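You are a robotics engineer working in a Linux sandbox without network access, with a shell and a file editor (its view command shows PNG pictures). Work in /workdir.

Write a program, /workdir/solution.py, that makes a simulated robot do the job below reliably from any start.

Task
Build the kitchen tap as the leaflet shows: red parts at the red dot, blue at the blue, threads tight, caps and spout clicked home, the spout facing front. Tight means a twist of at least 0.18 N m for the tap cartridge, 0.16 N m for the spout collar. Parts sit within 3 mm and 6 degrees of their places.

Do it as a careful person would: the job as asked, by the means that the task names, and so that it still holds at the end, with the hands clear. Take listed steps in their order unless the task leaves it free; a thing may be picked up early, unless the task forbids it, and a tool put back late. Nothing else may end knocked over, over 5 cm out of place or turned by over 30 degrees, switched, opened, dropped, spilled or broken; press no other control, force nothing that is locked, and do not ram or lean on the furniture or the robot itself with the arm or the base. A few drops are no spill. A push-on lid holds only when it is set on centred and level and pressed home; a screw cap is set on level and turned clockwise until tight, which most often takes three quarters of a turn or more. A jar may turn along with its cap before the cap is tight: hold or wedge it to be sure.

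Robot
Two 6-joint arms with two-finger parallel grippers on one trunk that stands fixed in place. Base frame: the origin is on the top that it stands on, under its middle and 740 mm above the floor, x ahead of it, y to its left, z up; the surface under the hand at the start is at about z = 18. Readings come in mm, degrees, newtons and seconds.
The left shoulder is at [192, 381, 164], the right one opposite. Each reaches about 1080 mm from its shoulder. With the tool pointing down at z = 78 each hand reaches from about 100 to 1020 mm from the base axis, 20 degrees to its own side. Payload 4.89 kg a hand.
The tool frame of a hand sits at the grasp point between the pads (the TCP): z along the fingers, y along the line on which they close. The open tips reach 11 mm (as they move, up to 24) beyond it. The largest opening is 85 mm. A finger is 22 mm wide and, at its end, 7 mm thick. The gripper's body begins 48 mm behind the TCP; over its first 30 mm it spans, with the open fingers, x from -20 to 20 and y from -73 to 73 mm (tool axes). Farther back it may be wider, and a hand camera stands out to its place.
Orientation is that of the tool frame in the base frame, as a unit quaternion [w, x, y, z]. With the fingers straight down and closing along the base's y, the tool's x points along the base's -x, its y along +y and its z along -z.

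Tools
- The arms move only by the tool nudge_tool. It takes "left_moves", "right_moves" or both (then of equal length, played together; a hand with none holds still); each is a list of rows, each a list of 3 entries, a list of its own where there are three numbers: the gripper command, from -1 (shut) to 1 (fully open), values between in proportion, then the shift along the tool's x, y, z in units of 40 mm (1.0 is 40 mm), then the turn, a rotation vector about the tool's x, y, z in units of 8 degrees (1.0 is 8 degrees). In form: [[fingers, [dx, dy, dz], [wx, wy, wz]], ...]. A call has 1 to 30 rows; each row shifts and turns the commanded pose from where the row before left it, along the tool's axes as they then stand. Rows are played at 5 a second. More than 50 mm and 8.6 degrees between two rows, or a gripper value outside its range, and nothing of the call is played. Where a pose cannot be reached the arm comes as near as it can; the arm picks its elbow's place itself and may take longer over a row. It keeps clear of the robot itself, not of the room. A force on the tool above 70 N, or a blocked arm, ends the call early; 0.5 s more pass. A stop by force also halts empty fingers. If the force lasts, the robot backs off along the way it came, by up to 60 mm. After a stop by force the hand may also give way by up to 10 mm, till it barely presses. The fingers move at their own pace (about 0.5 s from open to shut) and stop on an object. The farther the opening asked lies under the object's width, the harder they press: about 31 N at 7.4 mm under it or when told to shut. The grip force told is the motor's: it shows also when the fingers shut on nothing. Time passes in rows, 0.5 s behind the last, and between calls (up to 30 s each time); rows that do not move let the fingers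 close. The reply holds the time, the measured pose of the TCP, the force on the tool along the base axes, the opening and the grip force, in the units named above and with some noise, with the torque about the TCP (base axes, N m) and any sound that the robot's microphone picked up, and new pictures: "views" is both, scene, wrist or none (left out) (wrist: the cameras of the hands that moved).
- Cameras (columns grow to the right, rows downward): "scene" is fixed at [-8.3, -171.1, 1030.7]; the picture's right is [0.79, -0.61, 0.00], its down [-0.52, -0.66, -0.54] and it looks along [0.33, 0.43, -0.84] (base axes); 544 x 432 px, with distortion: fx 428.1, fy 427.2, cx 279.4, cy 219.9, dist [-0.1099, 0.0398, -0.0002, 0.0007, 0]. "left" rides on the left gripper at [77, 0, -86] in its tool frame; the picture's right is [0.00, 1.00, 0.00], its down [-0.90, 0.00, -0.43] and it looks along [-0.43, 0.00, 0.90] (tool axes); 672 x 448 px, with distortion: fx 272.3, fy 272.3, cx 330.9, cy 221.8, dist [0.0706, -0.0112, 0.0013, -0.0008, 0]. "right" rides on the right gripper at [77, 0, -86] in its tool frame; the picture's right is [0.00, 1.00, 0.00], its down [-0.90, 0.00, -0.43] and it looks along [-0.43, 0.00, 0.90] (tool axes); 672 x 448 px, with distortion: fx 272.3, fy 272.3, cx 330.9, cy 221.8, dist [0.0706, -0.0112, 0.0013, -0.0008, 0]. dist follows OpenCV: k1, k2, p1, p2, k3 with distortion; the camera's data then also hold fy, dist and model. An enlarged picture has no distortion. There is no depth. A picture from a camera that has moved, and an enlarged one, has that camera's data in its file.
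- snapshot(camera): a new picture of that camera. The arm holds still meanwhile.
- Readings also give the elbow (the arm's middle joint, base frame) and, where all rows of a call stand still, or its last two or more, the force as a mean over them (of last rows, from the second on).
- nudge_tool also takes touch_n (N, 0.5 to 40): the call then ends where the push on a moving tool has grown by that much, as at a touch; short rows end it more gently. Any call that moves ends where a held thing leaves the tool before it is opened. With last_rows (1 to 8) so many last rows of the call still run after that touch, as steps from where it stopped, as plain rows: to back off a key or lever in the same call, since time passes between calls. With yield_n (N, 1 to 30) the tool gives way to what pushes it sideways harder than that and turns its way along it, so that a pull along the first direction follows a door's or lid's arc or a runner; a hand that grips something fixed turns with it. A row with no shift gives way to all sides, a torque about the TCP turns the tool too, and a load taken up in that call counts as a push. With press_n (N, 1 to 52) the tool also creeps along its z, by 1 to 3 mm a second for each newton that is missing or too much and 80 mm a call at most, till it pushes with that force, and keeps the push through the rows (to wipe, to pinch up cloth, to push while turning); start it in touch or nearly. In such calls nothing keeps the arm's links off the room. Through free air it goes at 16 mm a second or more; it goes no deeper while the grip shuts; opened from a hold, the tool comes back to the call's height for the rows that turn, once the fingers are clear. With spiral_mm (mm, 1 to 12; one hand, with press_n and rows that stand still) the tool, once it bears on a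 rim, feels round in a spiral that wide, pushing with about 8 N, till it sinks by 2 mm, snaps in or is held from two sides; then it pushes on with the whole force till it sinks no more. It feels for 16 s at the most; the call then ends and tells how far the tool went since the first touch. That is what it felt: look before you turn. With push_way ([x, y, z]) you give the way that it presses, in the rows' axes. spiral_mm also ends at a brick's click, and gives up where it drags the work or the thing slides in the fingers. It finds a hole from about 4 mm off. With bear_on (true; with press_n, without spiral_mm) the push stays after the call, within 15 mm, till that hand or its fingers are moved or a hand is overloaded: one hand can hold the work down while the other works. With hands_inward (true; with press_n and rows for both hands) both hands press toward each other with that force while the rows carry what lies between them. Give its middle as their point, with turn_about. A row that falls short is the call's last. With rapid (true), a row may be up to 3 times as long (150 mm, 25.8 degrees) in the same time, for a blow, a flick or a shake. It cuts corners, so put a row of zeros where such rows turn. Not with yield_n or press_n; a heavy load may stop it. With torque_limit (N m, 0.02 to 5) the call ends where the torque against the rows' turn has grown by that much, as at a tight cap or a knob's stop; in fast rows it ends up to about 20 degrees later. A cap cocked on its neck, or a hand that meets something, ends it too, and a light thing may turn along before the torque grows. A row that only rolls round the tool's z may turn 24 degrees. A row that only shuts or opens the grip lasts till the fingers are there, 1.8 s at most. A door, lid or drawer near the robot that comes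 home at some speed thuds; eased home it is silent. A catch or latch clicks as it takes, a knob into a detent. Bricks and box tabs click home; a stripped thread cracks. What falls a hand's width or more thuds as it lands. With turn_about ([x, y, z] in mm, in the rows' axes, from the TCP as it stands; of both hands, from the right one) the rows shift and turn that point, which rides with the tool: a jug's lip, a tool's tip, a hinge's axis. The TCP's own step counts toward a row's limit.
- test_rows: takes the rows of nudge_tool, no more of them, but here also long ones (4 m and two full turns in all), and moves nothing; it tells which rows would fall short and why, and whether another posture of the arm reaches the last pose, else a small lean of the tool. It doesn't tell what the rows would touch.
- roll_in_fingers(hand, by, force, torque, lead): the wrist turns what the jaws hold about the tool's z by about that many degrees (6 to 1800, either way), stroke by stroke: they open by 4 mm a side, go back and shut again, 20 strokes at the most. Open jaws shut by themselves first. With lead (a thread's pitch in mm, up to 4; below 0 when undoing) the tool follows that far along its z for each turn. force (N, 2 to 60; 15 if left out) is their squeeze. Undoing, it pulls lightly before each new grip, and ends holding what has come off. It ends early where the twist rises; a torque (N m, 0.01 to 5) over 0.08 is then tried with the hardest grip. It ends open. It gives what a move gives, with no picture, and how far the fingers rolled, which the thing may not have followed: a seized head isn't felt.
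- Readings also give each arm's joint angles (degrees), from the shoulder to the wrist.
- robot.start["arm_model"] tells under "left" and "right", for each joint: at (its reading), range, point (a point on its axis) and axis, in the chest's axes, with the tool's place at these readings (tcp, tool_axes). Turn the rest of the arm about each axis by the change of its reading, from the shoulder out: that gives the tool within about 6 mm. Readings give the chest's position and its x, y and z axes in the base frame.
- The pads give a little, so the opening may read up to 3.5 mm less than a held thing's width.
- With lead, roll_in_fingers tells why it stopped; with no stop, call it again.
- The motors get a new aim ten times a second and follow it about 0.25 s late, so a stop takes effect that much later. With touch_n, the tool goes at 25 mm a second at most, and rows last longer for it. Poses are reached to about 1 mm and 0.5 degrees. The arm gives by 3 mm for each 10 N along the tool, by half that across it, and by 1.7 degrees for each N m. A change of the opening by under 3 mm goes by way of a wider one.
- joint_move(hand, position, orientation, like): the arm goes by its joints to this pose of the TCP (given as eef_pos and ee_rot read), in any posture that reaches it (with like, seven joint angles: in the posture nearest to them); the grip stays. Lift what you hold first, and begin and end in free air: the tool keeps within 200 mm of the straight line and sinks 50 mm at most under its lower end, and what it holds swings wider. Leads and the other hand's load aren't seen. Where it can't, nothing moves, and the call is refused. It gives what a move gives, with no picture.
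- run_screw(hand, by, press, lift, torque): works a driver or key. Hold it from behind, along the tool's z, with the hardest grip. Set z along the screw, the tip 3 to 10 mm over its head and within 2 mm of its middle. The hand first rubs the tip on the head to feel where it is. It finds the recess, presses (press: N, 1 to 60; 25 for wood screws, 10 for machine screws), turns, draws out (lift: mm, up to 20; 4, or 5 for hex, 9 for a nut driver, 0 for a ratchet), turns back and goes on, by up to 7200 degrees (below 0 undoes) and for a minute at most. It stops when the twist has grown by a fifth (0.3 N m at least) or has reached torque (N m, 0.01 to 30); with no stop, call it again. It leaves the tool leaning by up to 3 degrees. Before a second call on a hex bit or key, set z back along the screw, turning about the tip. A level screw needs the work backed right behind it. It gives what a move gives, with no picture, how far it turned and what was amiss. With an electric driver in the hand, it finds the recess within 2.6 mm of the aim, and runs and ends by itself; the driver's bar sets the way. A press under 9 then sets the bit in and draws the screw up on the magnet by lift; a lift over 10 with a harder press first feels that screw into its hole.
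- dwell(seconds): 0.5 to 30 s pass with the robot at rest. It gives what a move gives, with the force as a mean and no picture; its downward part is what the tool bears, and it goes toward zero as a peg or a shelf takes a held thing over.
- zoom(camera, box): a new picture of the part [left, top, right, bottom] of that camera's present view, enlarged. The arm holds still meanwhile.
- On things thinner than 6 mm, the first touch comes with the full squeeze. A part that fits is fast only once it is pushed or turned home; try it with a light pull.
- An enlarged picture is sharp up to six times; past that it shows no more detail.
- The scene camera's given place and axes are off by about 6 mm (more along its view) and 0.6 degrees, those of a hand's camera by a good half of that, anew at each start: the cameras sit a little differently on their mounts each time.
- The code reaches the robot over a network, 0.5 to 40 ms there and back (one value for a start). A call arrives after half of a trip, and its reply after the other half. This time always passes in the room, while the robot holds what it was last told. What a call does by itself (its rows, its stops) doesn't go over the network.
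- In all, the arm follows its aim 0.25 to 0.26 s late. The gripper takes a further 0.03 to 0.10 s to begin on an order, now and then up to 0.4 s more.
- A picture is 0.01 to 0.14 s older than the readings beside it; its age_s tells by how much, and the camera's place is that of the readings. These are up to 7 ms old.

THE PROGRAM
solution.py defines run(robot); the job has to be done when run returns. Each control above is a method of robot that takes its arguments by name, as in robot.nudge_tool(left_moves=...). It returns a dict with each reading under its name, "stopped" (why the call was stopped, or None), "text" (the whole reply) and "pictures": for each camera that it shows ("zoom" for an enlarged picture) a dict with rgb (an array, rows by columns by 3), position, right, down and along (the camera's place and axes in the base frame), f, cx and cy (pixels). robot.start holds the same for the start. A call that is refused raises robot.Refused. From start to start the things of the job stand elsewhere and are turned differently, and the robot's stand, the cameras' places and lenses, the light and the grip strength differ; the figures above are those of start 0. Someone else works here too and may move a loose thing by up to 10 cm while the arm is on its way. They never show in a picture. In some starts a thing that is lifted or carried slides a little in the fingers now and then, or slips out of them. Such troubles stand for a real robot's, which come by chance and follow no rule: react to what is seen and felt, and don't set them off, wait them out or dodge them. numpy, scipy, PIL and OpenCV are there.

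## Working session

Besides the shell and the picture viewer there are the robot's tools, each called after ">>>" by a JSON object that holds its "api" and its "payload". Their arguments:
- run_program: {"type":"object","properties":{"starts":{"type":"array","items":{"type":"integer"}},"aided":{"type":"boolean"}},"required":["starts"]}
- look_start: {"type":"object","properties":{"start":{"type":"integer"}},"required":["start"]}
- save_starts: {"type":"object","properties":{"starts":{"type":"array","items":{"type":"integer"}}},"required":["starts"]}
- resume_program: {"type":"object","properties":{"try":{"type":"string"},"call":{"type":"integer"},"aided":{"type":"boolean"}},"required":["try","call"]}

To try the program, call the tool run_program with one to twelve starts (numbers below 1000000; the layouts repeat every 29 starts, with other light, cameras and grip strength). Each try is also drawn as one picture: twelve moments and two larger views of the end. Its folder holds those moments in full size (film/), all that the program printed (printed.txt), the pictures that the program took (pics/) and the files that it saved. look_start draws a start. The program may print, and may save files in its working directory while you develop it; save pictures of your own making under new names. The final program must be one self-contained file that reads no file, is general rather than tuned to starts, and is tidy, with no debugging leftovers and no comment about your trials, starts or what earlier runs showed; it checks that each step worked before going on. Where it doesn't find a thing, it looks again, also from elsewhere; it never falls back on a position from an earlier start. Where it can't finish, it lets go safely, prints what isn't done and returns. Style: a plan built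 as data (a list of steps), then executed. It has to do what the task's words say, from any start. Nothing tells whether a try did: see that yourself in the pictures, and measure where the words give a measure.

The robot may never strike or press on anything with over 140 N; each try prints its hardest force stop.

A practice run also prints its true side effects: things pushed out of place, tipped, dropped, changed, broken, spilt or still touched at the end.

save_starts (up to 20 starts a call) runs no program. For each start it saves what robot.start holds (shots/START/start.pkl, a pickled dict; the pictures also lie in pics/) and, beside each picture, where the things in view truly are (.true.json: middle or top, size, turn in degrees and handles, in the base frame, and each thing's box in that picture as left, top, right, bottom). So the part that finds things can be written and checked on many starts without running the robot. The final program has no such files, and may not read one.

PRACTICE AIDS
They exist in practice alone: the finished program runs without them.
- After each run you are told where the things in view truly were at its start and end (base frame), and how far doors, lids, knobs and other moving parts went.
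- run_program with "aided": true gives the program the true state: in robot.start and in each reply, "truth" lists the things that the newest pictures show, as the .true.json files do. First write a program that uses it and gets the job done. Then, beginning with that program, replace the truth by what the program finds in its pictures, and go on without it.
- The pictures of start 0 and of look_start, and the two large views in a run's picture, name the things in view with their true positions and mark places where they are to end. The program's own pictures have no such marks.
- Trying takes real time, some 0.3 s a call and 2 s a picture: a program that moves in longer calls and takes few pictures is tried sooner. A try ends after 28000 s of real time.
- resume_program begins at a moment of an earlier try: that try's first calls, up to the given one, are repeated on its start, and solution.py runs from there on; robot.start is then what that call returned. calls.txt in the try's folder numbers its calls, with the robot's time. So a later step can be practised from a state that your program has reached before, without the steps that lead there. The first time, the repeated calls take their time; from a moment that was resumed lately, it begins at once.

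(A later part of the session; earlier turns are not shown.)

```bash
cd /workdir/dev; cat p5_task.py
```

```text
# ---------------------------------------------------------------------------------------------
# Getting about and finding things
# ---------------------------------------------------------------------------------------------

PARKING = shift(300, -680, 420) @ DOWN
LOOKOUTS = [(380, 320), (420, 0), (380, 640), (620, 320), (420, -250)]

# Viewpoints are given by distance, pitch and yaw.
OVERVIEW = (480, 10, 0)
CALIBRATION_VIEWS = [(240, 0, 0), (260, 30, 75), (250, 45, 35), (250, 45, -35), (260, 30, -75)]
SURVEY_VIEWS = [(545, 12, 0), (500, 20, 55), (500, 20, -55)]

LIKELY, CLEAR = 0.36, 0.66  # how well a part has to match from afar, and a landmark
SLACK, SLACK_ANGLE = 2.3, 3.5  # how far a fitted part may seem to be from its place


class Scout:
    """Moves the working hand about and keeps track of where things are."""

    def __init__(self, robot, wanted):
        self.hand, self.idle_hand = Hand("left", robot), Hand("right", robot)
        self.wanted = wanted  # (kind, port) for each part of the tap
        self.station = None
        self.held = None  # the part in the fingers, with its pose in the tool frame
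        self.upset = set()  # the kinds of which a part may have toppled

    def way_to(self, goal, onward=(), least_room=0.1):
        """A clear way to the goal from which the onward poses are in reach, or None."""
        hand, load = self.hand, [hand_balls(round(self.hand.width))]
        load.append(as_balls(self.held.hull) if self.held else hand_balls(round(hand.opening)))
        obstacles = Obstacles(self.station.solids() if self.station else BENCH + CAMERA_POLE)
        ways = hand.routes(hand.aim, goal, np.vstack(load), obstacles, least_room)
        return next((way for way in islice(ways, 0, 5, 2) if hand.reaches([*way, *onward])), None)

    def go_to_look(self, stands):
        """Goes, with open fingers, to the first of these poses that there is a way to."""
        self.hand.opening = FULL_OPENING
        for stand in stands:
            way = self.way_to(stand, least_room=ROOM / 2)
            if way:
                return self.hand.follow(way)
        raise Trouble("the camera cannot be brought to see the place")

    def face(self, target, distance, pitch, yaw):
        """Points the camera at the target, from this side or from the nearest that is open."""
        detours = product((1, 1.25), (0, -12, 12, -24), (0, 30, -30, 60, -60, 100, -100))
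        self.go_to_look(self.hand.aimed_at(target, farther * distance, pitch + tip, yaw + swivel)
                        for farther, tip, swivel in detours)

    def look_round(self, part, margin):
        """Two slanting views of a part, from sides that are open and take little travel."""
        hand, views = self.hand, []
        blockers = Obstacles(self.station.solids(without=part))
        stands = [hand.aimed_at(part.middle, 190 + part.kind.shape.radius, pitch, yaw)
                  for pitch in (45, 30) for yaw in range(0, 360, 20)]

        def bearing(stand):
            return hand.eye_at(stand) - part.middle

        def cost(stand):
            hidden = blockers.hide(part.hull[::3], hand.eye_at(stand)).mean()
            return hand.travel(stand) + 500 * hidden - 8 * angle_between(bearing(stand), UP)

        for _ in range(2):
            self.go_to_look(sorted(stands, key=cost))
            views.append(hand.look(part.surroundings(margin)))
            note("  from", heading(bearing(hand.aim)), angle_between(bearing(hand.aim), UP), hand.joints)
            stands = [s for s in stands if angle_between(bearing(s), bearing(hand.aim)) > 50]
        return views

    def park_idle_hand(self):
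        hand = self.idle_hand
        raised = shift(z=max(0, PARKING[2, 3] - hand.aim[2, 3])) @ hand.aim
        hand.follow(straight(hand.aim, raised) + hand.swing(raised, PARKING)[::-3][::-1])

    def find_tap(self):
        for x, y in LOOKOUTS:
            self.face((x, y, BOARD_TOP), 580, 10, 0)
            view = self.hand.look(list(product((x - 230, x + 140), (y - 380, y + 380), [DOT_TOP])))
            matches = ranked(spot_tap(view))
            if matches:
                self.station = Station(matches[0].pose)
                return
        raise Trouble("the tap's body is not in sight")

    def look_at_holder(self):
        """Looks whether the spout stands in its holder, and how it is turned."""
        station = self.station
        above = carry(station.tap, SPOUT_HOLDER + 100 * UP)
        self.face(above, 420, 15, -30)
        view = self.hand.look(above + 140 * np.vstack([np.eye(3), -np.eye(3)]))
        guesses = [Match(view.likeness(SPOUT.shape, pose[None])[0], pose)
                   for pose in map(station.in_holder, range(0, 360, 6))]
        match = ranked(fit([view], SPOUT.shape, guess.pose, (4, 4, 1, 0.5, 0.5, 4), station.solids())
                       for guess in ranked(guesses)[:3])[0]
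        note("spout", match.score, heading(match.pose[:3, 0]))
        if match.score > LIKELY:
            station.loose.append(Part(SPOUT, station.in_holder(heading(match.pose[:3, 0]))))

    def calibrate(self):
        """Finds out exactly how the camera sits on the hand and where the tap is."""
        hand, station = self.hand, self.station
        first_guess, sightings = (hand.mount, station.tap), []
        marked = [*product((-65, -15), (-112, 112), [DOT_TOP]), (25, 0, THREAD_TOP)]
        for viewpoint in [OVERVIEW, *CALIBRATION_VIEWS]:
            self.face(carry(station.tap, (-30, 0, DOT_TOP)), *viewpoint)
            view = hand.look(carry(station.tap, marked))
            for shape, place in LANDMARKS:
                pose, blockers = station.tap @ shift(*place), placed(station.tap, DECK + SIDE_PORTS)
                match = fit([view], shape, pose, (3, 3, 5, 0, 0, 0), blockers,
                            frame=along(origin(pose), view.eye), rounds=16)
                if match.score > CLEAR:
                    seen = carry(inverse(view.camera), origin(match.pose))
                    sightings.append((view.tool, place, seen[:2] / seen[2]))
            if sightings:
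                hand.mount, station.tap, misses = solve_mount(sightings, *first_guess)
        if len(sightings) < 9 or np.median(misses) > 0.4:
            raise Trouble("the camera could not be calibrated on the tap")
        note("calibrated", len(sightings), np.median(misses), misses.max(), origin(station.tap), heading(station.tap[:3, 0]))

    def survey(self, viewpoint):
        """Looks over the work station for the parts that are not on the tap, and gives the views."""
        station, views = self.station, []
        missing = Counter(kind for kind, port in self.wanted if (kind, port) not in station.built)
        if missing[SPOUT] and not station.loose_of(SPOUT):
            self.look_at_holder()
        for side in (-1, 1):
            self.face(carry(station.tap, (30, side * 190, BOARD_TOP)), *viewpoint)
            for xs in ((-120, 170), (-360, -70)):
                corners = list(product(xs, (-40 * side, 420 * side), [BOARD_TOP]))
                views.append(self.hand.look(carry(station.tap, corners)))
        station.forget(*SEARCH_ORDER)
        for kind in filter(missing.get, SEARCH_ORDER):
            count = missing[kind]
            for match in search(views, kind.shape, kind.rests, USUAL_FLOORS, station, count + 3):
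                part = Part(kind, match.pose)
                if (len(station.loose_of(kind)) < count and match.score > LIKELY
                        and all(norm(part.middle - other.middle) > 14 for other in station.loose)):
                    station.loose.append(part)
                    note("  seen", kind.name, match.score, part.middle, tilt_of(part.pose))
        return views

    def measure(self, part, views):
        """Corrects the pose of a loose part, and tells whether the views really show it."""
        kind, station = part.kind, self.station
        blockers, holder = station.solids(without=part), carry(station.tap, SPOUT_HOLDER)
        if kind is SPOUT and norm(origin(part.pose) - holder) < 8:
            match = fit(views, kind.shape, part.pose, (2, 2, 1, 0.5, 0.5, 3), blockers)
            pose = station.in_holder(heading(origin(match.pose @ on_arch(150)) - holder))
        else:
            floor = next((floor for floor in FLOORS if abs(floor - part.bottom) < 2), None)
            spread = kind.shape.spread * [1, 1, 0.6 if floor is None else 0.12, 1, 1, 0.6]
            match = fit(views, kind.shape, part.pose, spread, blockers, floor)
            pose = resting(kind, match.pose, floor)
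        note("measure", kind.name, match.score, carry(match.pose, kind.shape.middle), tilt_of(match.pose), match.floor)
        if match.score > kind.sure:
            part.pose = pose
        return match.score > kind.sure

    def study(self, part):
        """Close views that show the part, whose pose is corrected; none if it is not there."""
        kind, shape = part.kind, part.kind.shape
        self.face(part.middle, 210 + shape.radius, 0, 0)
        views = [self.hand.look(part.surroundings(15))]
        if kind not in self.upset and self.measure(part, views):
            return views
        views += self.look_round(part, 25)
        turns = tilted(range(0, 181, 18), 18, rolls=(0, 30, 60) if kind is HANDLE else (0,))
        guesses = [part.pose, *(shape.centred(part.middle, axes) for axes in turns)]
        blockers = self.station.solids(without=part)
        part.pose = fit_any(views, shape, guesses, (4, 4, 5), blockers).pose
        either_way = [shape.centred(part.middle, part.pose @ turn(y=flip)) for flip in (0, 180)]
        matches = ranked(fit(views, shape, pose, shape.spread / 2, blockers) for pose in either_way)
        part.pose = matches[0].pose
        note("study", kind.name, matches[0].score, matches[1].score, part.middle, tilt_of(part.pose))
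        return views if self.measure(part, views) else []

    def candidates(self, kind, near):
        """Loose parts that may be of this kind: those known, then those that surveys turn up."""
        station = self.station
        for viewpoint in [None, *SURVEY_VIEWS]:
            views = self.survey(viewpoint) if viewpoint else []
            yield from sorted(station.loose_of(kind), key=lambda part: norm(part.middle - near))
            matches = search(views, kind.shape, kind.rests + kind.odd_rests, FLOORS, station, 16)
            for match in matches[:6]:
                station.loose.append(Part(kind, match.pose))
                note("  suspect", kind.name, match.score, station.loose[-1].middle, tilt_of(match.pose))
                yield station.loose[-1]

    def find(self, kind, near):
        """A loose part of this kind, and the close views that show it."""
        searched = []
        for part in self.candidates(kind, near):
            if all(norm(part.middle - place) > 10 for place in searched):
                searched.append(part.middle)
                views = self.study(part)
                if views:
                    return part, views
            self.station.loose.remove(part)
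        raise Trouble(f"no {kind.name} is to be seen")

    def examine(self, kind, port):
        """The part of this kind on the port, or None. It counts as built if it sits straight."""
        station, shape = self.station, kind.shape
        home = station.on_port(port, kind.home) @ turn(z=kind.yaws[0])
        station.loose = [part for part in station.loose_of(kind)
                         if norm((part.middle - origin(home))[:2]) > 30 or part.bottom < DOT_TOP
                         ] + [part for part in station.loose if part.kind is not kind]
        expected = station.built.setdefault((kind, port), Part(kind, home))
        views = self.look_round(expected, 10 + (kind.entry - kind.home) / 2)
        del station.built[kind, port]
        guesses = [home @ shift(z=rise) @ turn(z=yaw) for yaw in range(0, shape.period or 1, 15)
                   for rise in np.arange(0, kind.entry - kind.home + 4, 8)]
        match = fit_any(views, shape, guesses, (1.5, 1.5, 3), station.solids())
        part, change = Part(kind, match.pose), inverse(home) @ match.pose
        note("examine", kind.name, match.score, origin(change), turn_vector(change))
        if match.score < kind.sure:
            return None
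        off = max(norm(origin(change)[:2]), part.pose[2, 3] - kind.seat)
        if off < SLACK and tilt_of(change) < SLACK_ANGLE:
            station.built[kind, port] = part
        else:
            station.loose.append(part)
        return part


# ---------------------------------------------------------------------------------------------
# Building
# ---------------------------------------------------------------------------------------------

LIGHT_PUSH = 3.0
CLEAR_HEIGHT = 260.0  # above it the open fingers are not round any small part


@dataclass(eq=False)
class Load(Part):
    """A part in the fingers, with its pose in the tool frame."""
    target: Target


class Builder(Scout):
    """Takes the parts and fits them on the tap."""

    def __init__(self, robot, wanted):
        super().__init__(robot, wanted)
        self.barred = []  # poses of the tool that were out of reach or did not work

    def start_afresh(self):
        self.barred, self.hand.clicked = [], False

    def planner(self, without=None):
        return Planner(self.hand, self.station.solids(without), self.barred)

    def carried(self):
        return Part(self.held.kind, self.hand.pose @ self.held.pose)

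    def go_before(self, tool, stand):
        """Goes to the stand, if there is a way there and on to the pose of the tool."""
        way = self.way_to(stand, onward=[tool])
        if way:
            self.hand.follow(way)
        else:
            note("barred")
            self.barred.append(tool)
        return bool(way)

    def come_in(self, tool, way_in):
        """Feels its way in to the pose of the tool, from the given side."""
        self.barred.append(tool)
        self.hand.settle(shift(*(10 - HOVER) * way_in) @ tool)
        self.hand.slide(shift(*-4 * way_in) @ tool, touch=8)
        self.barred.pop()

    def grip(self, tool, band):
        hand = self.hand
        hand.settle(tool)
        hand.set_opening(band.width - band.squeeze)
        note("closed", hand.width, band.width, origin(inverse(hand.pose) @ tool), hand.read("ft_force"), hand.read("grip_force"))
        if not hand.gripping or abs(hand.width - band.width) > 3:
            self.barred.append(tool)
            raise Trouble("the fingers did not close on it")

    def plan_taking(self, part, target):
        """A grasp for the target, else for a spot where the part can be taken better, or None."""
        kind, planner = part.kind, self.planner(without=part)
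        fitting = [band for band in kind.bands if band.tips is not None]

        def direct(pose):
            return target.seats and list(planner.grasps(Part(kind, pose), fitting, [target]))

        moves, spare = tee(planner.grasps(part, kind.bands, self.station.asides(part)))
        helpful = (grasp for grasp in moves if direct(grasp.target.seats[0]))
        return next(chain(direct(part.pose), helpful, spare), None)

    def take_neighbour(self, part):
        """Picks up the loose part that is most in the way of this one, to lay it aside."""
        others = [other for other in self.station.loose if other.kind not in (WASHER, SPOUT)
                  and 0 < norm(other.middle - part.middle) < HOVER]
        if not others:
            raise Trouble("there is no way to take it")
        nearest = min(others, key=lambda other: norm(other.middle - part.middle))
        self.take(nearest.kind, nearest.middle, ASIDE)

    def take(self, kind, near, target):
        """Picks up a part of this kind for the target, or else what is in its way."""
        hand, looked = self.hand, False
        part, views = self.find(kind, near)
        for _ in range(12):
            grasp = self.plan_taking(part, target)
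            if not grasp and target is ASIDE:
                raise Trouble("there is no way to take what lies beside it")
            if not grasp:
                return self.take_neighbour(part)
            hand.opening, hover = grasp.opening, grasp.tool @ shift(z=-HOVER)
            note("grasp", grasp.cost, grasp.band.width, grasp.opening, 180 - tilt_of(grasp.tool), 180 - tilt_of(inverse(part.pose) @ grasp.tool), grasp.target is target)
            if looked and alike(hand.aim, hover, 12) and hand.reaches([grasp.tool]):
                break
            if self.go_before(grasp.tool, hover):
                looked = True
                if not self.measure(part, [*views, hand.look(part.surroundings(15))]):
                    raise Trouble("it is no longer where it was")
        else:
            raise Trouble("it is out of reach")
        if abs(hand.width - grasp.opening) > 2:
            hand.set_opening(grasp.opening)
        self.come_in(grasp.tool, grasp.tool[:3, 2])
        self.grip(grasp.tool, grasp.band)
        off = origin(inverse(hand.pose) @ grasp.tool) * [1, 0, 1]
        hand.slide(shift(z=PLUG_LENGTH + 12 if kind is SPOUT else 18) @ hand.aim, touch=20)
        self.held = Load(kind, shift(*off) @ inverse(grasp.tool) @ part.pose, grasp.target)
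        self.station.loose.remove(part)

    def check_hold(self):
        """Looks whether the part has slid or swung between the fingers."""
        hand, part = self.hand, self.carried()
        shape, views = part.kind.shape, [hand.look(part.surroundings(15))]
        sight = (part.middle - views[0].eye) @ hand.pose[:3, :3]
        pads = hand.pose @ shift(z=tip_reach(hand.width) - 6) @ turn(y=heading(sight[[2, 0]]))
        sway = 30 / shape.radius
        match = loose = fit(views, shape, part.pose, (0.8, 0.3, 0.1, sway / 3, sway + 0.5, 0.5), [],
                            frame=pads)
        note("in hand", part.kind.name, match.score, carry(inverse(hand.pose) @ match.pose, shape.middle) - self.held.middle, turn_vector(inverse(hand.pose) @ match.pose @ inverse(self.held.pose)))
        for far in (4, 10, 4, 2):
            spread = (far, 0.3, far, sway / 3, far * sway, 0.5)
            loose = ranked([loose, fit(views, shape, loose.pose, spread, [], frame=pads)])[0]
        slid = carry(inverse(pads) @ loose.pose @ inverse(part.pose), origin(pads))
        note("  loose", loose.score, slid, turn_vector(inverse(hand.pose) @ loose.pose @ inverse(self.held.pose)))
        if loose.score > match.score + 0.1 or abs(slid[0]) > 2.5:
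            match = loose
        if not hand.gripping or match.score < LIKELY:
            raise Trouble("it is not to be seen between the fingers")
        self.held.pose = inverse(hand.pose) @ match.pose

    def plan_putting(self):
        """The pose of the tool for putting the held part down: aside, if not on its target."""
        held, planner = self.held, self.planner()
        for held.target in chain([held.target], self.station.asides(self.carried())):
            tool = planner.placing(held.target, held.pose, self.hand.width).tool
            if tool is not None:
                return tool
        raise Trouble("there is no way to put it down")

    def bring_over(self):
        """Carries the held part to just above its target, and gives the pose to go down to."""
        hand, looked = self.hand, False
        for _ in range(12):
            tool = self.plan_putting()
            entry = shift(z=self.held.target.rise + 3) @ tool
            if looked and alike(hand.aim, shift(z=17) @ entry, 3):
                hand.settle(entry)
                return tool
            if self.go_before(tool, shift(z=17) @ entry):
                looked = True
                self.check_hold()
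        raise Trouble("it cannot be brought to its place")

    def put_down(self):
        """Pushes the held part on its target, feeling round for the way in if need be."""
        hand, tool = self.hand, self.bring_over()
        kind, port = self.held.kind, self.held.target.port
        force = kind.push if port else LIGHT_PUSH

        def excess():
            return hand.pose[2, 3] - tool[2, 3]

        note("over", origin(self.carried().pose) - origin(self.held.target.seats[0]), 180 - tilt_of(hand.pose))
        hand.clicked = False
        hand.press(force, excess())
        note("pressed", excess(), hand.clicked, hand.read("ft_force"))
        if port and excess() > SLACK and not hand.clicked:
            hand.creep(-UP, force, spiral_mm=3)
            hand.press(force, excess())
            note("spiral", excess(), hand.clicked, hand.read("ft_force"))
        if excess() > 2 * SLACK and not hand.clicked:
            raise Trouble(f"it stopped {excess():.0f} mm short of its seat")
        if port:
            self.station.built[kind, port] = self.carried()
        else:
            self.station.loose.append(Part(kind, self.carried().pose))
            self.upset.add(kind)
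        self.held = None

    def let_go(self):
        if self.hand.gripping:
            self.hand.set_opening(self.hand.width + RELEASE_PLAY)

    def back_off(self):
        """Lifts the hand. It lets go of what it does not carry, and gives up a load that sticks."""
        hand, load = self.hand, self.held
        hand.aim, self.held = hand.pose, None
        if load:
            hand.slide(shift(z=HOVER) @ hand.aim, touch=20)
            self.held = load
        else:
            self.let_go()
            hand.follow(straight(hand.aim, shift(z=HOVER) @ hand.aim, stride=10))

    def regrip(self, kind, port):
        """Takes hold of a part on the tap from straight above."""
        hand, part, band = self.hand, self.station.built[kind, port], kind.bands[0]
        seat = self.station.on_port(port, np.clip(part.pose[2, 3], kind.home, kind.seat))
        seat = pose_of(origin(seat), turn(z=heading(part.pose[:3, 0])))
        target = Target([seat @ turn(z=yaw) for yaw in band.yaws])
        held = inverse(shift(band.x, 0, band.tips + tip_reach(band.width)) @ DOWN)
        tool = self.planner(without=part).placing(target, held, band.width).tool
        self.let_go()
        if tool is None or not alike(hand.pose, tool, 4):
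            self.back_off()
            hand.opening = band.width + GRASP_PLAY
            if tool is None or not self.go_before(tool, shift(z=HOVER) @ tool):
                raise Trouble("it is out of reach")
            self.come_in(tool, -UP)
        self.grip(tool, band)

    def set_on(self, kind, port):
        """Fetches a part and pushes it on its port, by way of the board if it has to."""
        for _ in range(4):
            if (kind, port) in self.station.built:
                return
            if not self.held:
                target = self.station.target(kind, port)
                self.take(kind, origin(target.seats[0]), target)
            self.put_down()
            if (kind, port) not in self.station.built:
                self.back_off()
        raise Trouble("it cannot be taken in a way that fits")

    def tighten(self, kind, port):
        hand, part = self.hand, self.station.built[kind, port]
        self.regrip(kind, port)
        hand.press(kind.push)
        for _ in range(4):
            before = hand.pose[2, 3]
            tight = hand.roll(*kind.thread)
            part.pose = shift(z=hand.pose[2, 3] - before) @ part.pose
            note("rolled", tight, part.pose[2, 3], hand.reading.get("fingers rolled"), hand.reading["stopped"])
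            if tight:
                return
        raise Trouble("it does not become tight")

    def click_home(self, kind, port):
        """Presses harder if no click was heard yet; if there still is none, tries a light pull."""
        hand = self.hand
        if not hand.clicked:
            self.regrip(kind, port)
            hand.press(2 * kind.push)
            note("pressed harder", hand.clicked)
        if not hand.clicked and hand.creep(UP, LIGHT_PUSH, rows=4) > SLACK:
            raise Trouble("it does not click home")

    def inspect(self, kind, port):
        """Steps back, looks whether the part is home, and turns it if it points the wrong way."""
        hand, station = self.hand, self.station
        for _ in range(3):
            if hand.opening < FULL_OPENING:
                self.back_off()
            part, home = self.examine(kind, port), station.on_port(port, kind.home)
            if (kind, port) not in station.built or abs(part.pose[2, 3] - kind.home) > SLACK:
                raise Trouble("it does not sit right")
            yaw = heading((inverse(home) @ part.pose)[:3, 0])
            part.pose = home @ turn(z=yaw)
            twist = wrapped(kind.yaws[0] - yaw, kind.shape.period) if kind.shape.period else 0
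            if abs(twist) < SLACK_ANGLE:
                return
            self.regrip(kind, port)
            hand.slide(home @ turn(z=twist) @ inverse(home) @ hand.aim, touch=15)
            part.pose = home @ turn(z=yaw + twist)
            hand.press(kind.push)
        raise Trouble("it cannot be turned the right way")

    def withdraw(self):
        self.face(carry(self.station.tap, (0, 0, PORT_TOP)), *OVERVIEW)

    def recover(self, kind=None, port=None):
        """Brings the hand into the open after a failure, and looks how things stand now."""
        hand = self.hand
        hand.act("dwell", seconds=1)
        hand.aim = hand.pose
        if not hand.gripping:
            self.held = None
        if hand.pose[2, 3] < CLEAR_HEIGHT or (hand.gripping and not self.held):
            self.back_off()
        if kind and not self.held:
            self.upset.add(kind)
            if not self.examine(kind, port):
                self.station.forget(kind)

    def give_up(self):
        """Lays aside what the hand holds, and lifts the hand."""
        with suppress(Trouble):
            self.recover()
            if self.held:
                self.held.target = ASIDE
                self.put_down()
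        with suppress(Trouble):
            if self.held:
                self.hand.press(LIGHT_PUSH, self.carried().bottom)
            self.held = None
            self.back_off()


def note(*words):
    pass


# ---------------------------------------------------------------------------------------------
# The plan
# ---------------------------------------------------------------------------------------------

Step = namedtuple("Step", "title actions arguments", defaults=((),))


def fitting(kind, port, *fastening):
    actions = [Builder.set_on, *fastening, Builder.inspect]
    return Step(f"fit the {kind.name} at the {port} port", actions, (kind, port))


SIDES = ("red", "blue")
PLAN = [
    Step("park the idle hand", [Builder.park_idle_hand]),
    Step("find the tap's body", [Builder.find_tap, Builder.look_at_holder, Builder.calibrate]),
    *[fitting(WASHER, side) for side in SIDES],
    *[fitting(CARTRIDGE[side], side, Builder.tighten) for side in SIDES],
    *[fitting(SHROUD, side) for side in SIDES],
    *[fitting(HANDLE, side) for side in SIDES],
    *[fitting(CAP[side], side, Builder.click_home) for side in SIDES],
    fitting(COLLAR, "middle", Builder.tighten),
    fitting(SPOUT, "middle", Builder.click_home),
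    *[Step(f"check the {side} handle", [Builder.inspect], (HANDLE, side)) for side in SIDES],
    Step("take the hand away", [Builder.withdraw]),
]
ATTEMPTS = 6


def carry_out(builder, step):
    """Tries the step until it works, and tells whether it did."""
    builder.start_afresh()
    for attempt in range(ATTEMPTS):
        try:
            note("==", step.title)
            if attempt:
                builder.recover(*step.arguments)
            for action in step.actions:
                action(builder, *step.arguments)
            return True
        except Trouble as trouble:
            print(f"Attempt {attempt + 1} to {step.title}: {trouble}")
            note("TROUBLE", trouble)
    return False


def run(robot):
    builder = Builder(robot, {step.arguments for step in PLAN if step.arguments})
    for number, step in enumerate(PLAN):
        if not carry_out(builder, step):
            builder.give_up()
            print("Not done:", "; ".join(step.title for step in PLAN[number:]))
            return
    print("The tap is built.")
```

```bash
cd /workdir/dev; cat p2_vision.py p3_arm.py
```

```text
# ---------------------------------------------------------------------------------------------
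# Finding shapes in pictures
# ---------------------------------------------------------------------------------------------

DIRECTIONS, STEPS_PER_PIXEL = 12, 4

Sketch = namedtuple("Sketch", "edges tangents faces colours share")
Match = namedtuple("Match", "score pose floor", defaults=[None])


def colour_shares(rgb):
    """For each known colour, how surely each pixel has it."""
    red, green, blue = np.log(np.moveaxis(rgb, 2, 0) + 8)
    misfits = [(red - green - r) ** 2 + (blue - green - b) ** 2 for r, b in TINTS.values()]
    return softmax(np.array(misfits) / -0.012, axis=0)


def edge_distances(rgb):
    """By direction, row and column: the steps to the nearest faint and the nearest strong edge."""
    levels = 500 * np.log(rgb + 80)
    across, down = (cv2.Sobel(levels, -1, *order).astype(np.int16) for order in ((1, 0), (0, 1)))
    faint = max(20, 2.2 * np.percentile(np.hypot(across, down).max(2), 35))
    distances = np.empty((DIRECTIONS, *rgb.shape[:2], 2), np.uint8)
    for strength, limit in enumerate((faint, 75)):
        edges = np.nonzero(cv2.Canny(across, down, limit, 1.7 * limit, L2gradient=True))
        runs = down[edges] - 1j * across[edges]
        direction = np.angle((runs ** 2).sum(1)) / (2 * np.pi) * DIRECTIONS
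        for k in range(DIRECTIONS):
            blank = np.ones(rgb.shape[:2], np.uint8)
            blank[edges] = np.abs(wrapped(direction - k, DIRECTIONS)) > 1.2
            steps = STEPS_PER_PIXEL * cv2.distanceTransform(blank, cv2.DIST_L2, 5)
            distances[k, ..., strength] = steps.round().clip(0, 255)
    return distances


class View:
    """An enlarged picture from a hand camera."""

    def __init__(self, picture, tool, mount, arm_solids):
        rgb = cv2.GaussianBlur(picture["rgb"].astype(np.float32), (0, 0), 1.0)
        self.colour_shares, self.edge_distances = colour_shares(rgb), edge_distances(rgb)
        self.size = np.array(rgb.shape[1::-1])
        self.focal, self.centre = picture["f"], np.array([picture["cx"], picture["cy"]]) - 0.5
        self.tool, self.camera, self.arm_solids = tool, tool @ mount, arm_solids
        self.eye = origin(self.camera)

    def project(self, points):
        local = (points - self.eye) @ self.camera[:3, :3]
        return local[..., :2] / np.maximum(local[..., 2:], 1) * self.focal + self.centre

    def on_level(self, pixels, height):
        """The points at this height that are seen at these pixels."""
        rays = np.column_stack([(pixels - self.centre) / self.focal, np.ones(len(pixels))])
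        rays = rays @ self.camera[:3, :3].T
        return self.eye + rays * (height - self.eye[2]) / rays[:, 2:]

    def frames(self, points):
        pixels = self.project(points)
        return np.all((pixels > 0) & (pixels < self.size - 1), axis=-1)

    def sample(self, layers, which, pixels):
        columns, rows = np.moveaxis(np.clip(pixels + 0.5, 0, self.size - 1).astype(int), -1, 0)
        return layers[which, rows, columns]

    def sketch(self, shape, pose, blockers=None, detail=14):
        """What this view would show of the shape, in the shape's frame."""
        eye, spacing = carry(inverse(pose), self.eye), min(shape.radius, 40) / detail
        edges, tangents = shape.edges(eye, spacing)
        faces, colours = shape.faces(eye, 2.5 * spacing)
        points = carry(pose, np.vstack([edges, faces]))
        shown = np.ones(len(points), bool)
        if blockers is not None:
            hidden = Obstacles(blockers + self.arm_solids).hide(points, self.eye)
            shown = self.frames(points) & ~hidden
        on_edge, on_face = np.split(shown, [len(edges)])
        return Sketch(edges[on_edge], tangents[on_edge], faces[on_face], colours[on_face],
                      on_edge.mean())

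    def agreement(self, sketch, poses, tolerance):
        """How well edges and colours agree with the picture, from 0 to 1, for each pose."""
        if len(sketch.edges) < 8 or not len(sketch.faces):
            return np.zeros((2, len(poses)))
        edges, ahead, faces = (
            self.project(points @ poses[:, :3, :3].swapaxes(1, 2) + poses[:, None, :3, 3])
            for points in (sketch.edges, sketch.edges + sketch.tangents, sketch.faces))
        runs = ahead - edges
        direction = np.round(np.arctan2(runs[..., 1], runs[..., 0]) / np.pi * DIRECTIONS)
        misses = self.sample(self.edge_distances, direction.astype(int) % DIRECTIONS, edges)
        reach = max(1.2, tolerance * self.focal / norm(origin(poses[0]) - self.eye))
        return np.array([(1 / (1 + (misses / (STEPS_PER_PIXEL * reach)) ** 2)).mean((1, 2)),
                         self.sample(self.colour_shares, sketch.colours, faces).mean(1)])

    def likeness(self, shape, poses, blockers=None):
        """Rough scores for poses of the shape that differ by short shifts only."""
        sketch = self.sketch(shape, poses.mean(0), blockers, detail=8)
        edges, colours = self.agreement(sketch, poses, shape.leeway)
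        return edges * np.minimum(1, 0.3 + colours)


def ranked(matches):
    return sorted(matches, key=lambda match: -match.score)


def mismatch(shape, pose, other):
    """How far the shape's axis in one pose is from its axis in the other, at the worse end."""
    ends = shape.middle + np.outer([-1, 1], UP) * shape.radius
    return norm(carry(pose, ends) - carry(other, ends), axis=1).max()


def distinct(shape, matches, apart):
    """The matches from the best on, without those that are much like a better one."""
    given = []
    for match in ranked(matches):
        if all(mismatch(shape, match.pose, other) > apart for other in given):
            given.append(match.pose)
            yield match


def shifted(pose, offsets):
    poses = np.tile(pose, (len(offsets), 1, 1))
    poses[:, :3, 3] += offsets
    return poses


def rate(views, shape, pose, blockers):
    """How well the pictures show the shape in this pose, from 0 to 1."""
    sketches = [view.sketch(shape, pose, blockers) for view in views]
    edges, colours = sum(sketch.share * view.agreement(sketch, pose[None], 0.6)[:, 0]
                         for view, sketch in zip(views, sketches))
    seen = max(0.3, sum(sketch.share for sketch in sketches))
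    return edges / seen * min(1, 0.3 + 2 * colours / seen)


def fit(views, shape, pose, spread, blockers, floor=None, frame=None, rounds=20):
    """The best match near a pose, resting on the floor if there is one.

    The pose may be off by the spread: three shifts along the frame's axes, three turns about them.
    """
    frame = pose_of(carry(pose, shape.middle)) if frame is None else frame

    def varied(changes):
        turns = np.tile(np.eye(4), (len(changes), 1, 1))
        turns[:, :3, :3] = Rotation.from_rotvec(changes[:, 3:], degrees=True).as_matrix()
        poses = frame @ turns @ inverse(frame) @ pose
        if floor is not None:
            poses[:, 2, 3] = floor - (poses[:, 2, :3] @ shape.hull.T).min(1)
        poses[:, :3, 3] += changes[:, :3] @ frame[:3, :3].T
        return poses

    random = np.random.default_rng(0)
    best, scatter = np.zeros((1, 6)), np.diag(spread)
    for k, tolerance in enumerate(np.geomspace(0.6 * max(*spread[:3], 1), 0.15, rounds)):
        if k % 3 == 0:
            sketches = [view.sketch(shape, varied(best)[0], blockers) for view in views]
        changes = best + random.normal(size=(120, len(scatter))) @ scatter
        poses, weights = varied(changes), np.array([1, min(0.6, tolerance / 4)])
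        scores = sum(sketch.share * weights @ view.agreement(sketch, poses, tolerance)
                     for view, sketch in zip(views, sketches))
        scores -= 0.003 * ((changes / np.maximum(spread, 1e-6)) ** 2).sum(1)
        leaders = changes[np.argsort(-scores)[:14]]
        best, scatter = leaders.mean(0, keepdims=True), (leaders - best) / np.sqrt(len(leaders))
    found = varied(best)[0]
    return Match(rate(views, shape, found, blockers), found, floor)


def fit_any(views, shape, guesses, scatter, blockers):
    """The best match near any of many guesses, whose places may be off by the scatter."""
    offsets, rough = np.random.default_rng(0).normal(size=(250, 3)) * scatter, []
    for poses in (shifted(guess, offsets) for guess in guesses):
        scores = sum(view.likeness(shape, poses, blockers) for view in views)
        rough.append(Match(scores.max(), poses[scores.argmax()].copy()))
    return ranked(fit(views, shape, match.pose, shape.spread, blockers)
                  for match in islice(distinct(shape, rough, shape.leeway), 6))[0]


def likely_pixels(view, shape):
    """A grid of the pixels that have the shape's colours and edges of all directions near them."""
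    per_mm = view.focal / view.eye[2]
    stride, reach = max(1, round(1.1 * shape.leeway * per_mm)), shape.radius * per_mm
    likely = view.edge_distances[:, ::stride, ::stride, 0].max(0) < 1.1 * STEPS_PER_PIXEL * reach
    for colour in shape.colours:
        share = view.colour_shares[colour, ::stride, ::stride]
        likely &= cv2.GaussianBlur(share, (0, 0), reach / stride / 2.5) > 0.1 / len(shape.colours)
    return np.argwhere(likely)[:, ::-1] * stride


def scan(view, shape, rests, floors, station):
    """Rough matches for the shape lying, turned like one of the rests, on one of the floors."""
    pixels = likely_pixels(view, shape)

    @cache
    def tiles(floor, height):
        places = view.on_level(pixels, height)
        places = places[station.may_rest(places, floor)]
        return [places[np.all(places // 70 == tile, axis=1)]
                for tile in np.unique(places // 70, axis=0)]

    for rest, floor in product(rests, floors):
        pose = shape.set_down(rest, floor)
        middle = carry(pose, shape.middle)
        for places in tiles(floor, round(middle[2], 1)):
            poses = shifted(pose, places - middle)
            scores = view.likeness(shape, poses)
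            for k in np.argsort(-scores)[:40]:
                if scores[k] > 0.3:
                    yield Match(scores[k], poses[k].copy(), floor)


def search(views, shape, rests, floors, station, most):
    """The best matches of the shape anywhere in the views, in different poses."""
    rough = [match for view in views for match in scan(view, shape, rests, floors, station)]
    taken, matches = Obstacles(station.solids(fixtures=UPRIGHTS + DECK)), []
    for _, pose, floor in islice(distinct(shape, rough, shape.radius / 2), 12 * most):
        if len(matches) < most and taken.gap(as_balls(carry(pose, shape.hull))) > -3 * shape.leeway:
            seen_in = [view for view in views if view.frames(carry(pose, shape.middle))]
            sway = abs(pose[2, 2]) < 0.999
            spread = shape.spread * [1, 1, 0, 0.6 * sway, 0.6 * sway, 0.6]
            matches.append(fit(seen_in or views, shape, pose, spread, station.solids(), floor,
                               rounds=12))
    return ranked(matches)


def spots(view, colour, height):
    """Where the patches of a colour lie, if they are at this height."""
    mask = (view.colour_shares[COLOURS.index(colour)] > 0.5).astype(np.uint8)
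    _, _, stats, centres = cv2.connectedComponentsWithStats(mask)
    places = view.on_level(centres[1:], height)
    areas = stats[1:, cv2.CC_STAT_AREA] * ((view.eye[2] - height) / view.focal) ** 2
    return places[(areas > 150) & (areas < 2500)]


def spot_tap(view):
    """Rough poses of the tap, from its two dots and the brass thread behind them."""
    for red, blue, thread in product(spots(view, "red", DOT_TOP), spots(view, "blue", DOT_TOP),
                                     spots(view, "brass", THREAD_TOP - 5)):
        between = shift(*(red + blue) / 2) @ turn(z=heading(red - blue) - 90)
        tap = between @ shift(DOT_OFFSET, 0, -DOT_TOP)
        misfit = abs(norm(red - blue) - 2 * PORT_OFFSET) + norm((thread - origin(tap))[:2])
        if misfit < 18:
            yield Match(-misfit, tap)


def solve_mount(sightings, mount, tap):
    """The camera's pose on the hand and the tap's pose that explain (tool, landmark, ray) best."""
    def corrected(values):
        return (mount @ shift(*values[:3]) @ turn(*values[3:6]),
                tap @ shift(*values[6:9]) @ turn(z=values[9]))

    def misses(values):
        new_mount, new_tap = corrected(values)
        seen = [(carry(inverse(tool @ new_mount) @ new_tap, place), ray)
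                for tool, place, ray in sightings]
        return np.array([point[:2] - ray * point[2] for point, ray in seen])

    likely = np.array([6, 6, 6, 0.6, 0.6, 0.6, 30, 30, 2, 5])
    values = least_squares(lambda v: np.r_[misses(v).ravel() / 0.15, v / likely], np.zeros(10),
                           loss="soft_l1").x
    return *corrected(values), norm(misses(values), axis=1)


# ---------------------------------------------------------------------------------------------
# The arms' geometry
# ---------------------------------------------------------------------------------------------

FULL_OPENING, PAD_HALF = 85.0, 11.0
ROOM, TRAVEL_HEIGHT = 12.0, 150.0  # the gap to keep while travelling, and the least height
OWN_ROOM = 17.0  # the gap that the robot keeps between its hand and its arm
CAMERA_POLE = [post(55, 0, 1000)]


def tip_reach(opening):
    """How far the finger tips reach beyond the TCP; they swing forward as they close."""
    return np.sqrt(57.5 ** 2 - (opening / 2 - 5.7) ** 2) - 33.0


def finger_solids(opening):
    """Boxes in the tool frame that cover what the fingers hide from the camera."""
    half, tip = opening / 2, tip_reach(opening)
    pieces = [(PAD_HALF, 0, 7, tip - 10, tip), (PAD_HALF, 0, 14, tip - 38, tip - 7),
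              (20, -2, 36, -70, tip - 36)]
    return [box((-x, x), (side * (half + inner), side * (half + outer)), zs)
            for x, inner, outer, *zs in pieces for side in (-1, 1)]


@cache
def hand_balls(opening):
    """Balls in the tool frame that cover the fingers closely and the rest with some margin."""
    half, tip = opening / 2, tip_reach(opening)
    section = [(0, 0), (3.5, 0), (7, 0), (0, 5), (11.5, 7), (0, 11), (13.5, 12), (0, 18),
               (13.5, 19), (0, 26), (13.5, 27), (0, 34), (14, 35)]
    balls = [(84, 0, -102, 32), (55, 0, -118, 22)]
    balls += [(0, 0, z, 46) for z in (-118, -145, -175, -205)]
    balls += [(*point, 10) for point in (36, -86) @ half_planes(36, 14)]
    for side in (-1, 1):
        balls += [(x, side * (half + out), tip - back, 0)
                  for out, back in section for x in np.linspace(-PAD_HALF, PAD_HALF, 5)]
        knuckle, crank = np.array([half + 25, tip - 51]), np.array([60, 1.8 * tip - 108])
        links = [(half + 8, tip - 46), knuckle, (knuckle + crank) / 2, crank,
                 (half / 2 + 10, tip / 2 - 62), (0, -74), (22, -78), (36, -90)]
        balls += [(x, side * y, z, 11.5) for y, z in links for x in (-10, 10)]
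        balls += [(side * 14, y, -92, 22) for y in (-16, 16)]
    return np.array(balls, float)


def steps_between(start, goal, stride=13.0):
    change = inverse(start) @ goal
    return max(norm(origin(change)) / stride, norm(turn_vector(change)) / 2.6)


def straight(start, goal, stride=13.0):
    """Evenly spaced poses on the straight way to the goal."""
    change, count = inverse(start) @ goal, int(np.ceil(steps_between(start, goal, stride) - 1e-6))
    return [start @ shift(*origin(change) * share) @ turn(*turn_vector(change) * share)
            for share in np.linspace(0, 1, count + 1)[1:]]


class Arm:
    """Kinematics of one arm, in the elbow-up posture."""

    def __init__(self, name, start):
        model = start["arm_model"][name]
        points = np.array(model["point"] + [model["tcp"]]) + start["chest position"]
        across = unit(points[1] - points[0])
        flat = points - np.outer((points - points[0]) @ across, across)
        self.name, self.base, self.side = name, points[0], np.sign(model["axis"][0][2])
        self.upper, self.fore = norm(flat[3] - flat[1]), norm(flat[4] - flat[3])
        self.offset = (points[5] - points[0]) @ across
        self.link = abs((points[7] - points[5]) @ model["axis"][5])
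        self.hand = np.sqrt(norm(points[7] - points[5]) ** 2 - self.link ** 2)
        self.limits = np.delete(model["range"], 2, axis=0) + [3, -3]

    def plane(self, swing):
        """The directions along the arm's plane and across it, towards the wrist's side."""
        cos, sin = np.cos(swing), np.sin(swing)
        return np.array([cos, sin, 0]), self.side * np.array([-sin, cos, 0])

    def joints_for(self, tool):
        """The joint angles that give this pose of the tool, or None."""
        x, y, z = tool[:3, :3].T
        wrist = origin(tool) - self.hand * z - self.base
        if norm(wrist[:2]) < self.offset + 5:
            return None
        swing = np.radians(heading(wrist)) - self.side * np.arcsin(self.offset / norm(wrist[:2]))
        ahead, across = self.plane(swing)
        lean = np.arctan2(z @ ahead, z[2]) % (2 * np.pi) - np.pi / 2
        link = np.sin(lean) * ahead + np.cos(lean) * UP
        out, high = (wrist - self.link * link) @ np.array([ahead, UP]).T
        upper, fore = self.upper, self.fore
        cos = (out ** 2 + high ** 2 - upper ** 2 - fore ** 2) / (2 * upper * fore)
        if not -1 < cos < 0.97 or abs(z @ across) > 0.9:
            return None
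        elbow = np.arccos(cos)
        shoulder = np.arctan2(out, high) - np.arctan2(fore * np.sin(elbow), upper + fore * cos)
        joints = np.degrees([self.side * swing, shoulder, elbow,
                             shoulder + elbow + np.pi / 2 - lean, np.arccos(z @ across),
                             self.side * np.arctan2(y @ link, -x @ link)])
        joints[0] = wrapped(joints[0])
        return joints if np.all(joints == joints.clip(*self.limits.T)) else None

    def links(self, joints):
        """The tool's pose, the places of elbow and wrist joints, and the shoulder's axis."""
        q = np.radians(joints)
        ahead, across = self.plane(self.side * q[0])
        lean = q[1] + q[2] + np.pi / 2 - q[3]
        upper, fore, link, down = (np.sin(a) * ahead + np.cos(a) * UP
                                   for a in (q[1], q[1] + q[2], lean, lean + np.pi / 2))
        places = self.base + np.cumsum([self.upper * upper, self.fore * fore, self.offset * across,
                                        self.link * link], axis=0)
        z = np.sin(q[4]) * down + np.cos(q[4]) * across
        flange = pose_of(places[3] + self.hand * z, np.column_stack([-link, np.cross(link, z), z]))
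        return flange @ turn(z=self.side * joints[5]), places, across

    def trunk(self, joints):
        """Solids for the arm's foot, shoulder and upper arm."""
        _, (elbow, *_), across = self.links(joints)
        side = self.offset * across
        return [post(78, 0, 25, *self.base[:2]), post(64, 0, self.base[2] + 70, *self.base[:2]),
                rod(self.base, self.base + 1.55 * side, 66),
                rod(self.base + side, elbow + side, 56)]

    def gap(self, tool, load, obstacles):
        """How clear the arm and its load (balls in the tool frame) are; -inf if out of reach."""
        joints = self.joints_for(tool)
        if joints is None:
            return -np.inf
        load = carry_balls(tool, load)
        load_gap = obstacles.gap(load)
        if load_gap < -5:
            return load_gap
        _, places, across = self.links(joints)
        own_gap = Obstacles(self.trunk(joints)).gap(np.vstack([load, [*places[2], 82]])) - OWN_ROOM
        side = self.offset * across
        limbs = [(self.base, self.base + 1.15 * side, 75), (self.base + side, places[0] + side, 60),
                 *((a, b, 60) for a, b in zip(places, places[1:]))]
        balls = np.vstack([as_balls(np.linspace(a, b, 9), radius) for a, b, radius in limbs])
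        return min(load_gap, own_gap, obstacles.gap(balls))

    def swing(self, start, goal):
        """Closely spaced poses along the way on which all joints turn evenly."""
        ends = self.joints_for(start), self.joints_for(goal)
        if ends[0] is None or ends[1] is None:
            return straight(start, goal)
        rough = [self.links(joints)[0] for joints in np.linspace(*ends, 9)]
        count = int(np.ceil(8.3 * max(map(steps_between, rough, rough[1:]))))
        return [self.links(joints)[0] for joints in np.linspace(*ends, count + 1)[1:]]

    def routes(self, start, goal, load, obstacles, least_room):
        """The ways to the goal that keep clear, from the lowest, with one pose for each row."""
        room = min(ROOM, self.gap(goal, load, obstacles) - 1)
        if room < least_room:
            return
        room_at_start = min(room, self.gap(start, load, obstacles) - 1.5)
        far = norm((origin(goal) - origin(start))[:2]) > 40
        top = max(start[2, 3], goal[2, 3], far * TRAVEL_HEIGHT)
        for height in top + np.array([0, 25, 50, 80, 120, 170, 230, 300]):
            first, last = (shift(z=height - end[2, 3]) @ end for end in (start, goal))
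            legs = [straight(start, first), self.swing(first, last), straight(last, goal)]
            if all(self.gap(pose, load, obstacles) >= needed
                   for leg, needed in zip(legs, (room_at_start, room, room)) for pose in leg):
                yield [pose for leg in legs for pose in leg[::-3][::-1] + leg[-1:]] + [goal] * 2


# ---------------------------------------------------------------------------------------------
# Moving, gripping and looking with one hand
# ---------------------------------------------------------------------------------------------

MOST_ROWS, ROW_SHIFT, ROW_TURN = 30, 40.0, 8.0
CAMERA_DOWN = pose_of(axes=np.array([[0.0, 1, 0], [1, 0, 0], [0, 0, -1]]))


class Hand(Arm):
    """An arm of the robot, with its gripper and its camera."""

    def __init__(self, name, robot):
        super().__init__(name, robot.start)
        self.robot, self.reading = robot, robot.start
        self.lens = robot.start["pictures"][name]
        axes = np.column_stack([self.lens[axis] for axis in ("right", "down", "along")])
        camera = pose_of(self.lens["position"], Rotation.from_matrix(axes).as_matrix())
        self.mount = inverse(self.pose) @ camera
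        self.aim, self.opening = self.pose, FULL_OPENING
        self.clicked = False

    def read(self, quantity):
        return np.array(self.reading[f"{self.name}_{quantity}"])

    @property
    def pose(self):
        axes = Rotation.from_quat(np.roll(self.read("ee_rot"), -1)).as_matrix()
        return pose_of(self.read("eef_pos"), axes)

    @property
    def width(self):
        return float(self.read("width"))

    @property
    def gripping(self):
        return self.read("grip_force") > 2.5 and self.width > 2

    @property
    def joints(self):
        return np.delete(self.read("joint angles"), 2)

    def ask(self, tool, **arguments):
        try:
            return getattr(self.robot, tool)(**arguments)
        except self.robot.Refused as refusal:
            raise Trouble(f"the robot refused: {refusal}") from refusal

    def act(self, tool, **arguments):
        """Runs one of the robot's moving tools, and tells why it stopped early, if it did."""
        self.reading = self.ask(tool, **arguments)
        self.clicked |= bool(re.search("heard:.*(snap|click)", self.reading["text"]))
        return self.reading["stopped"]

    def moves(self, poses):
        steps = [inverse(before) @ after for before, after in zip([self.aim] + poses, poses)]
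        fingers = float(np.clip(2 * self.opening / FULL_OPENING - 1, -1, 1))
        rows = np.round([[origin(s) / ROW_SHIFT, turn_vector(s) / ROW_TURN] for s in steps], 6)
        return {f"{self.name}_moves": [[fingers, *row] for row in rows.tolist()]}

    def reaches(self, poses):
        """Whether the robot finds the way through these poses within its reach."""
        stride = int(np.ceil(len(poses) / MOST_ROWS))
        reply = self.ask("test_rows", **self.moves(poses[::-stride][::-1]))
        return "fall short" not in reply["text"]

    def travel(self, goal):
        """A measure of how far the joints have to turn for the tool to get to the goal."""
        joints = self.joints_for(goal)
        return np.inf if joints is None else abs(joints - self.joints) @ [2, 1, 1, 1, 1, 0.3]

    def follow(self, poses, **options):
        """Goes through the poses, one in each row."""
        for first in range(0, len(poses), MOST_ROWS):
            batch = poses[first:first + MOST_ROWS]
            stopped = self.act("nudge_tool", **self.moves(batch), **options)
            self.aim = batch[-1]
            if stopped or steps_between(self.pose, self.aim) > 1:
                self.aim = self.pose
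                raise Trouble(stopped or "the arm did not get there")

    def slide(self, goal, touch):
        """Moves slowly in a straight line, unless something pushes back with touch newtons."""
        self.follow(straight(self.aim, goal, stride=6) + [goal], touch_n=touch)

    def settle(self, goal):
        """Makes a short move as exactly as the arm can."""
        self.aim = goal
        quaternion = np.roll(Rotation.from_matrix(goal[:3, :3]).as_quat(), 1)
        stopped = self.act("joint_move", hand=self.name, position=origin(goal).tolist(),
                           orientation=quaternion.tolist(), like=self.read("joint angles").tolist())
        self.act("dwell", seconds=0.5)
        if stopped:
            self.aim = self.pose
            raise Trouble(stopped)

    def set_opening(self, opening):
        self.opening = opening
        self.follow([self.aim])

    def creep(self, way, force, rows=6, **options):
        """Goes along the way while the rows last or until it bears, and tells how far it went."""
        before = origin(self.pose)
        self.act("nudge_tool", **self.moves([self.aim] * rows), press_n=force,
                 push_way=(way @ self.pose[:3, :3]).tolist(), **options)
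        self.aim = self.pose
        return (origin(self.pose) - before) @ way

    def press(self, force, distance=0.0):
        """Goes down, by about the distance, until the tool bears with this force."""
        while distance > -10 and self.gripping:
            gone = self.creep(-UP, force, rows=int(np.clip(5 + distance / 2, 6, MOST_ROWS)))
            if gone < 0.4:
                break
            distance -= gone

    def roll(self, pitch, torque):
        """Turns what the fingers hold clockwise for a while, and tells whether it became tight."""
        stopped = self.act("roll_in_fingers", hand=self.name, by=1800, lead=pitch, torque=torque)
        self.aim, self.opening = self.pose, self.width
        return "rose to the torque" in (stopped or "")

    def aimed_at(self, target, distance, pitch, yaw):
        """The pose of the tool that points the camera at the target; pitch 0 is straight down."""
        camera = shift(*target) @ turn(z=yaw) @ turn(y=-pitch) @ shift(z=distance) @ CAMERA_DOWN
        return camera @ inverse(self.mount)

    def eye_at(self, tool):
        return origin(tool @ self.mount)

    def frame_for(self, points):
        """The box of the camera's present view that takes in these points."""
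        local = carry(inverse(self.pose @ self.mount), points)
        rays = local[:, :2] / np.maximum(local[:, 2:], 1)
        spread = np.minimum((rays ** 2).sum(1, keepdims=True), 2.5)
        rays *= 1 + self.lens["dist"][0] * spread + self.lens["dist"][1] * spread ** 2
        pixels = rays * self.lens["f"] + [self.lens["cx"], self.lens["cy"]]
        whole = np.array(self.lens["rgb"].shape[1::-1])
        size = whole * np.clip((np.ptp(pixels, axis=0) / whole).max(), 1 / 6, 1)
        corner = np.clip((pixels.min(0) + pixels.max(0) - size) / 2, 0, whole - size)
        return [int(edge) for edge in (*corner, *(corner + size))]

    def look(self, points):
        picture = self.ask("zoom", camera=self.name, box=self.frame_for(points))["pictures"]["zoom"]
        own = placed(self.pose, finger_solids(self.width)) + self.trunk(self.joints)
        return View(picture, self.pose, self.mount, own)
```

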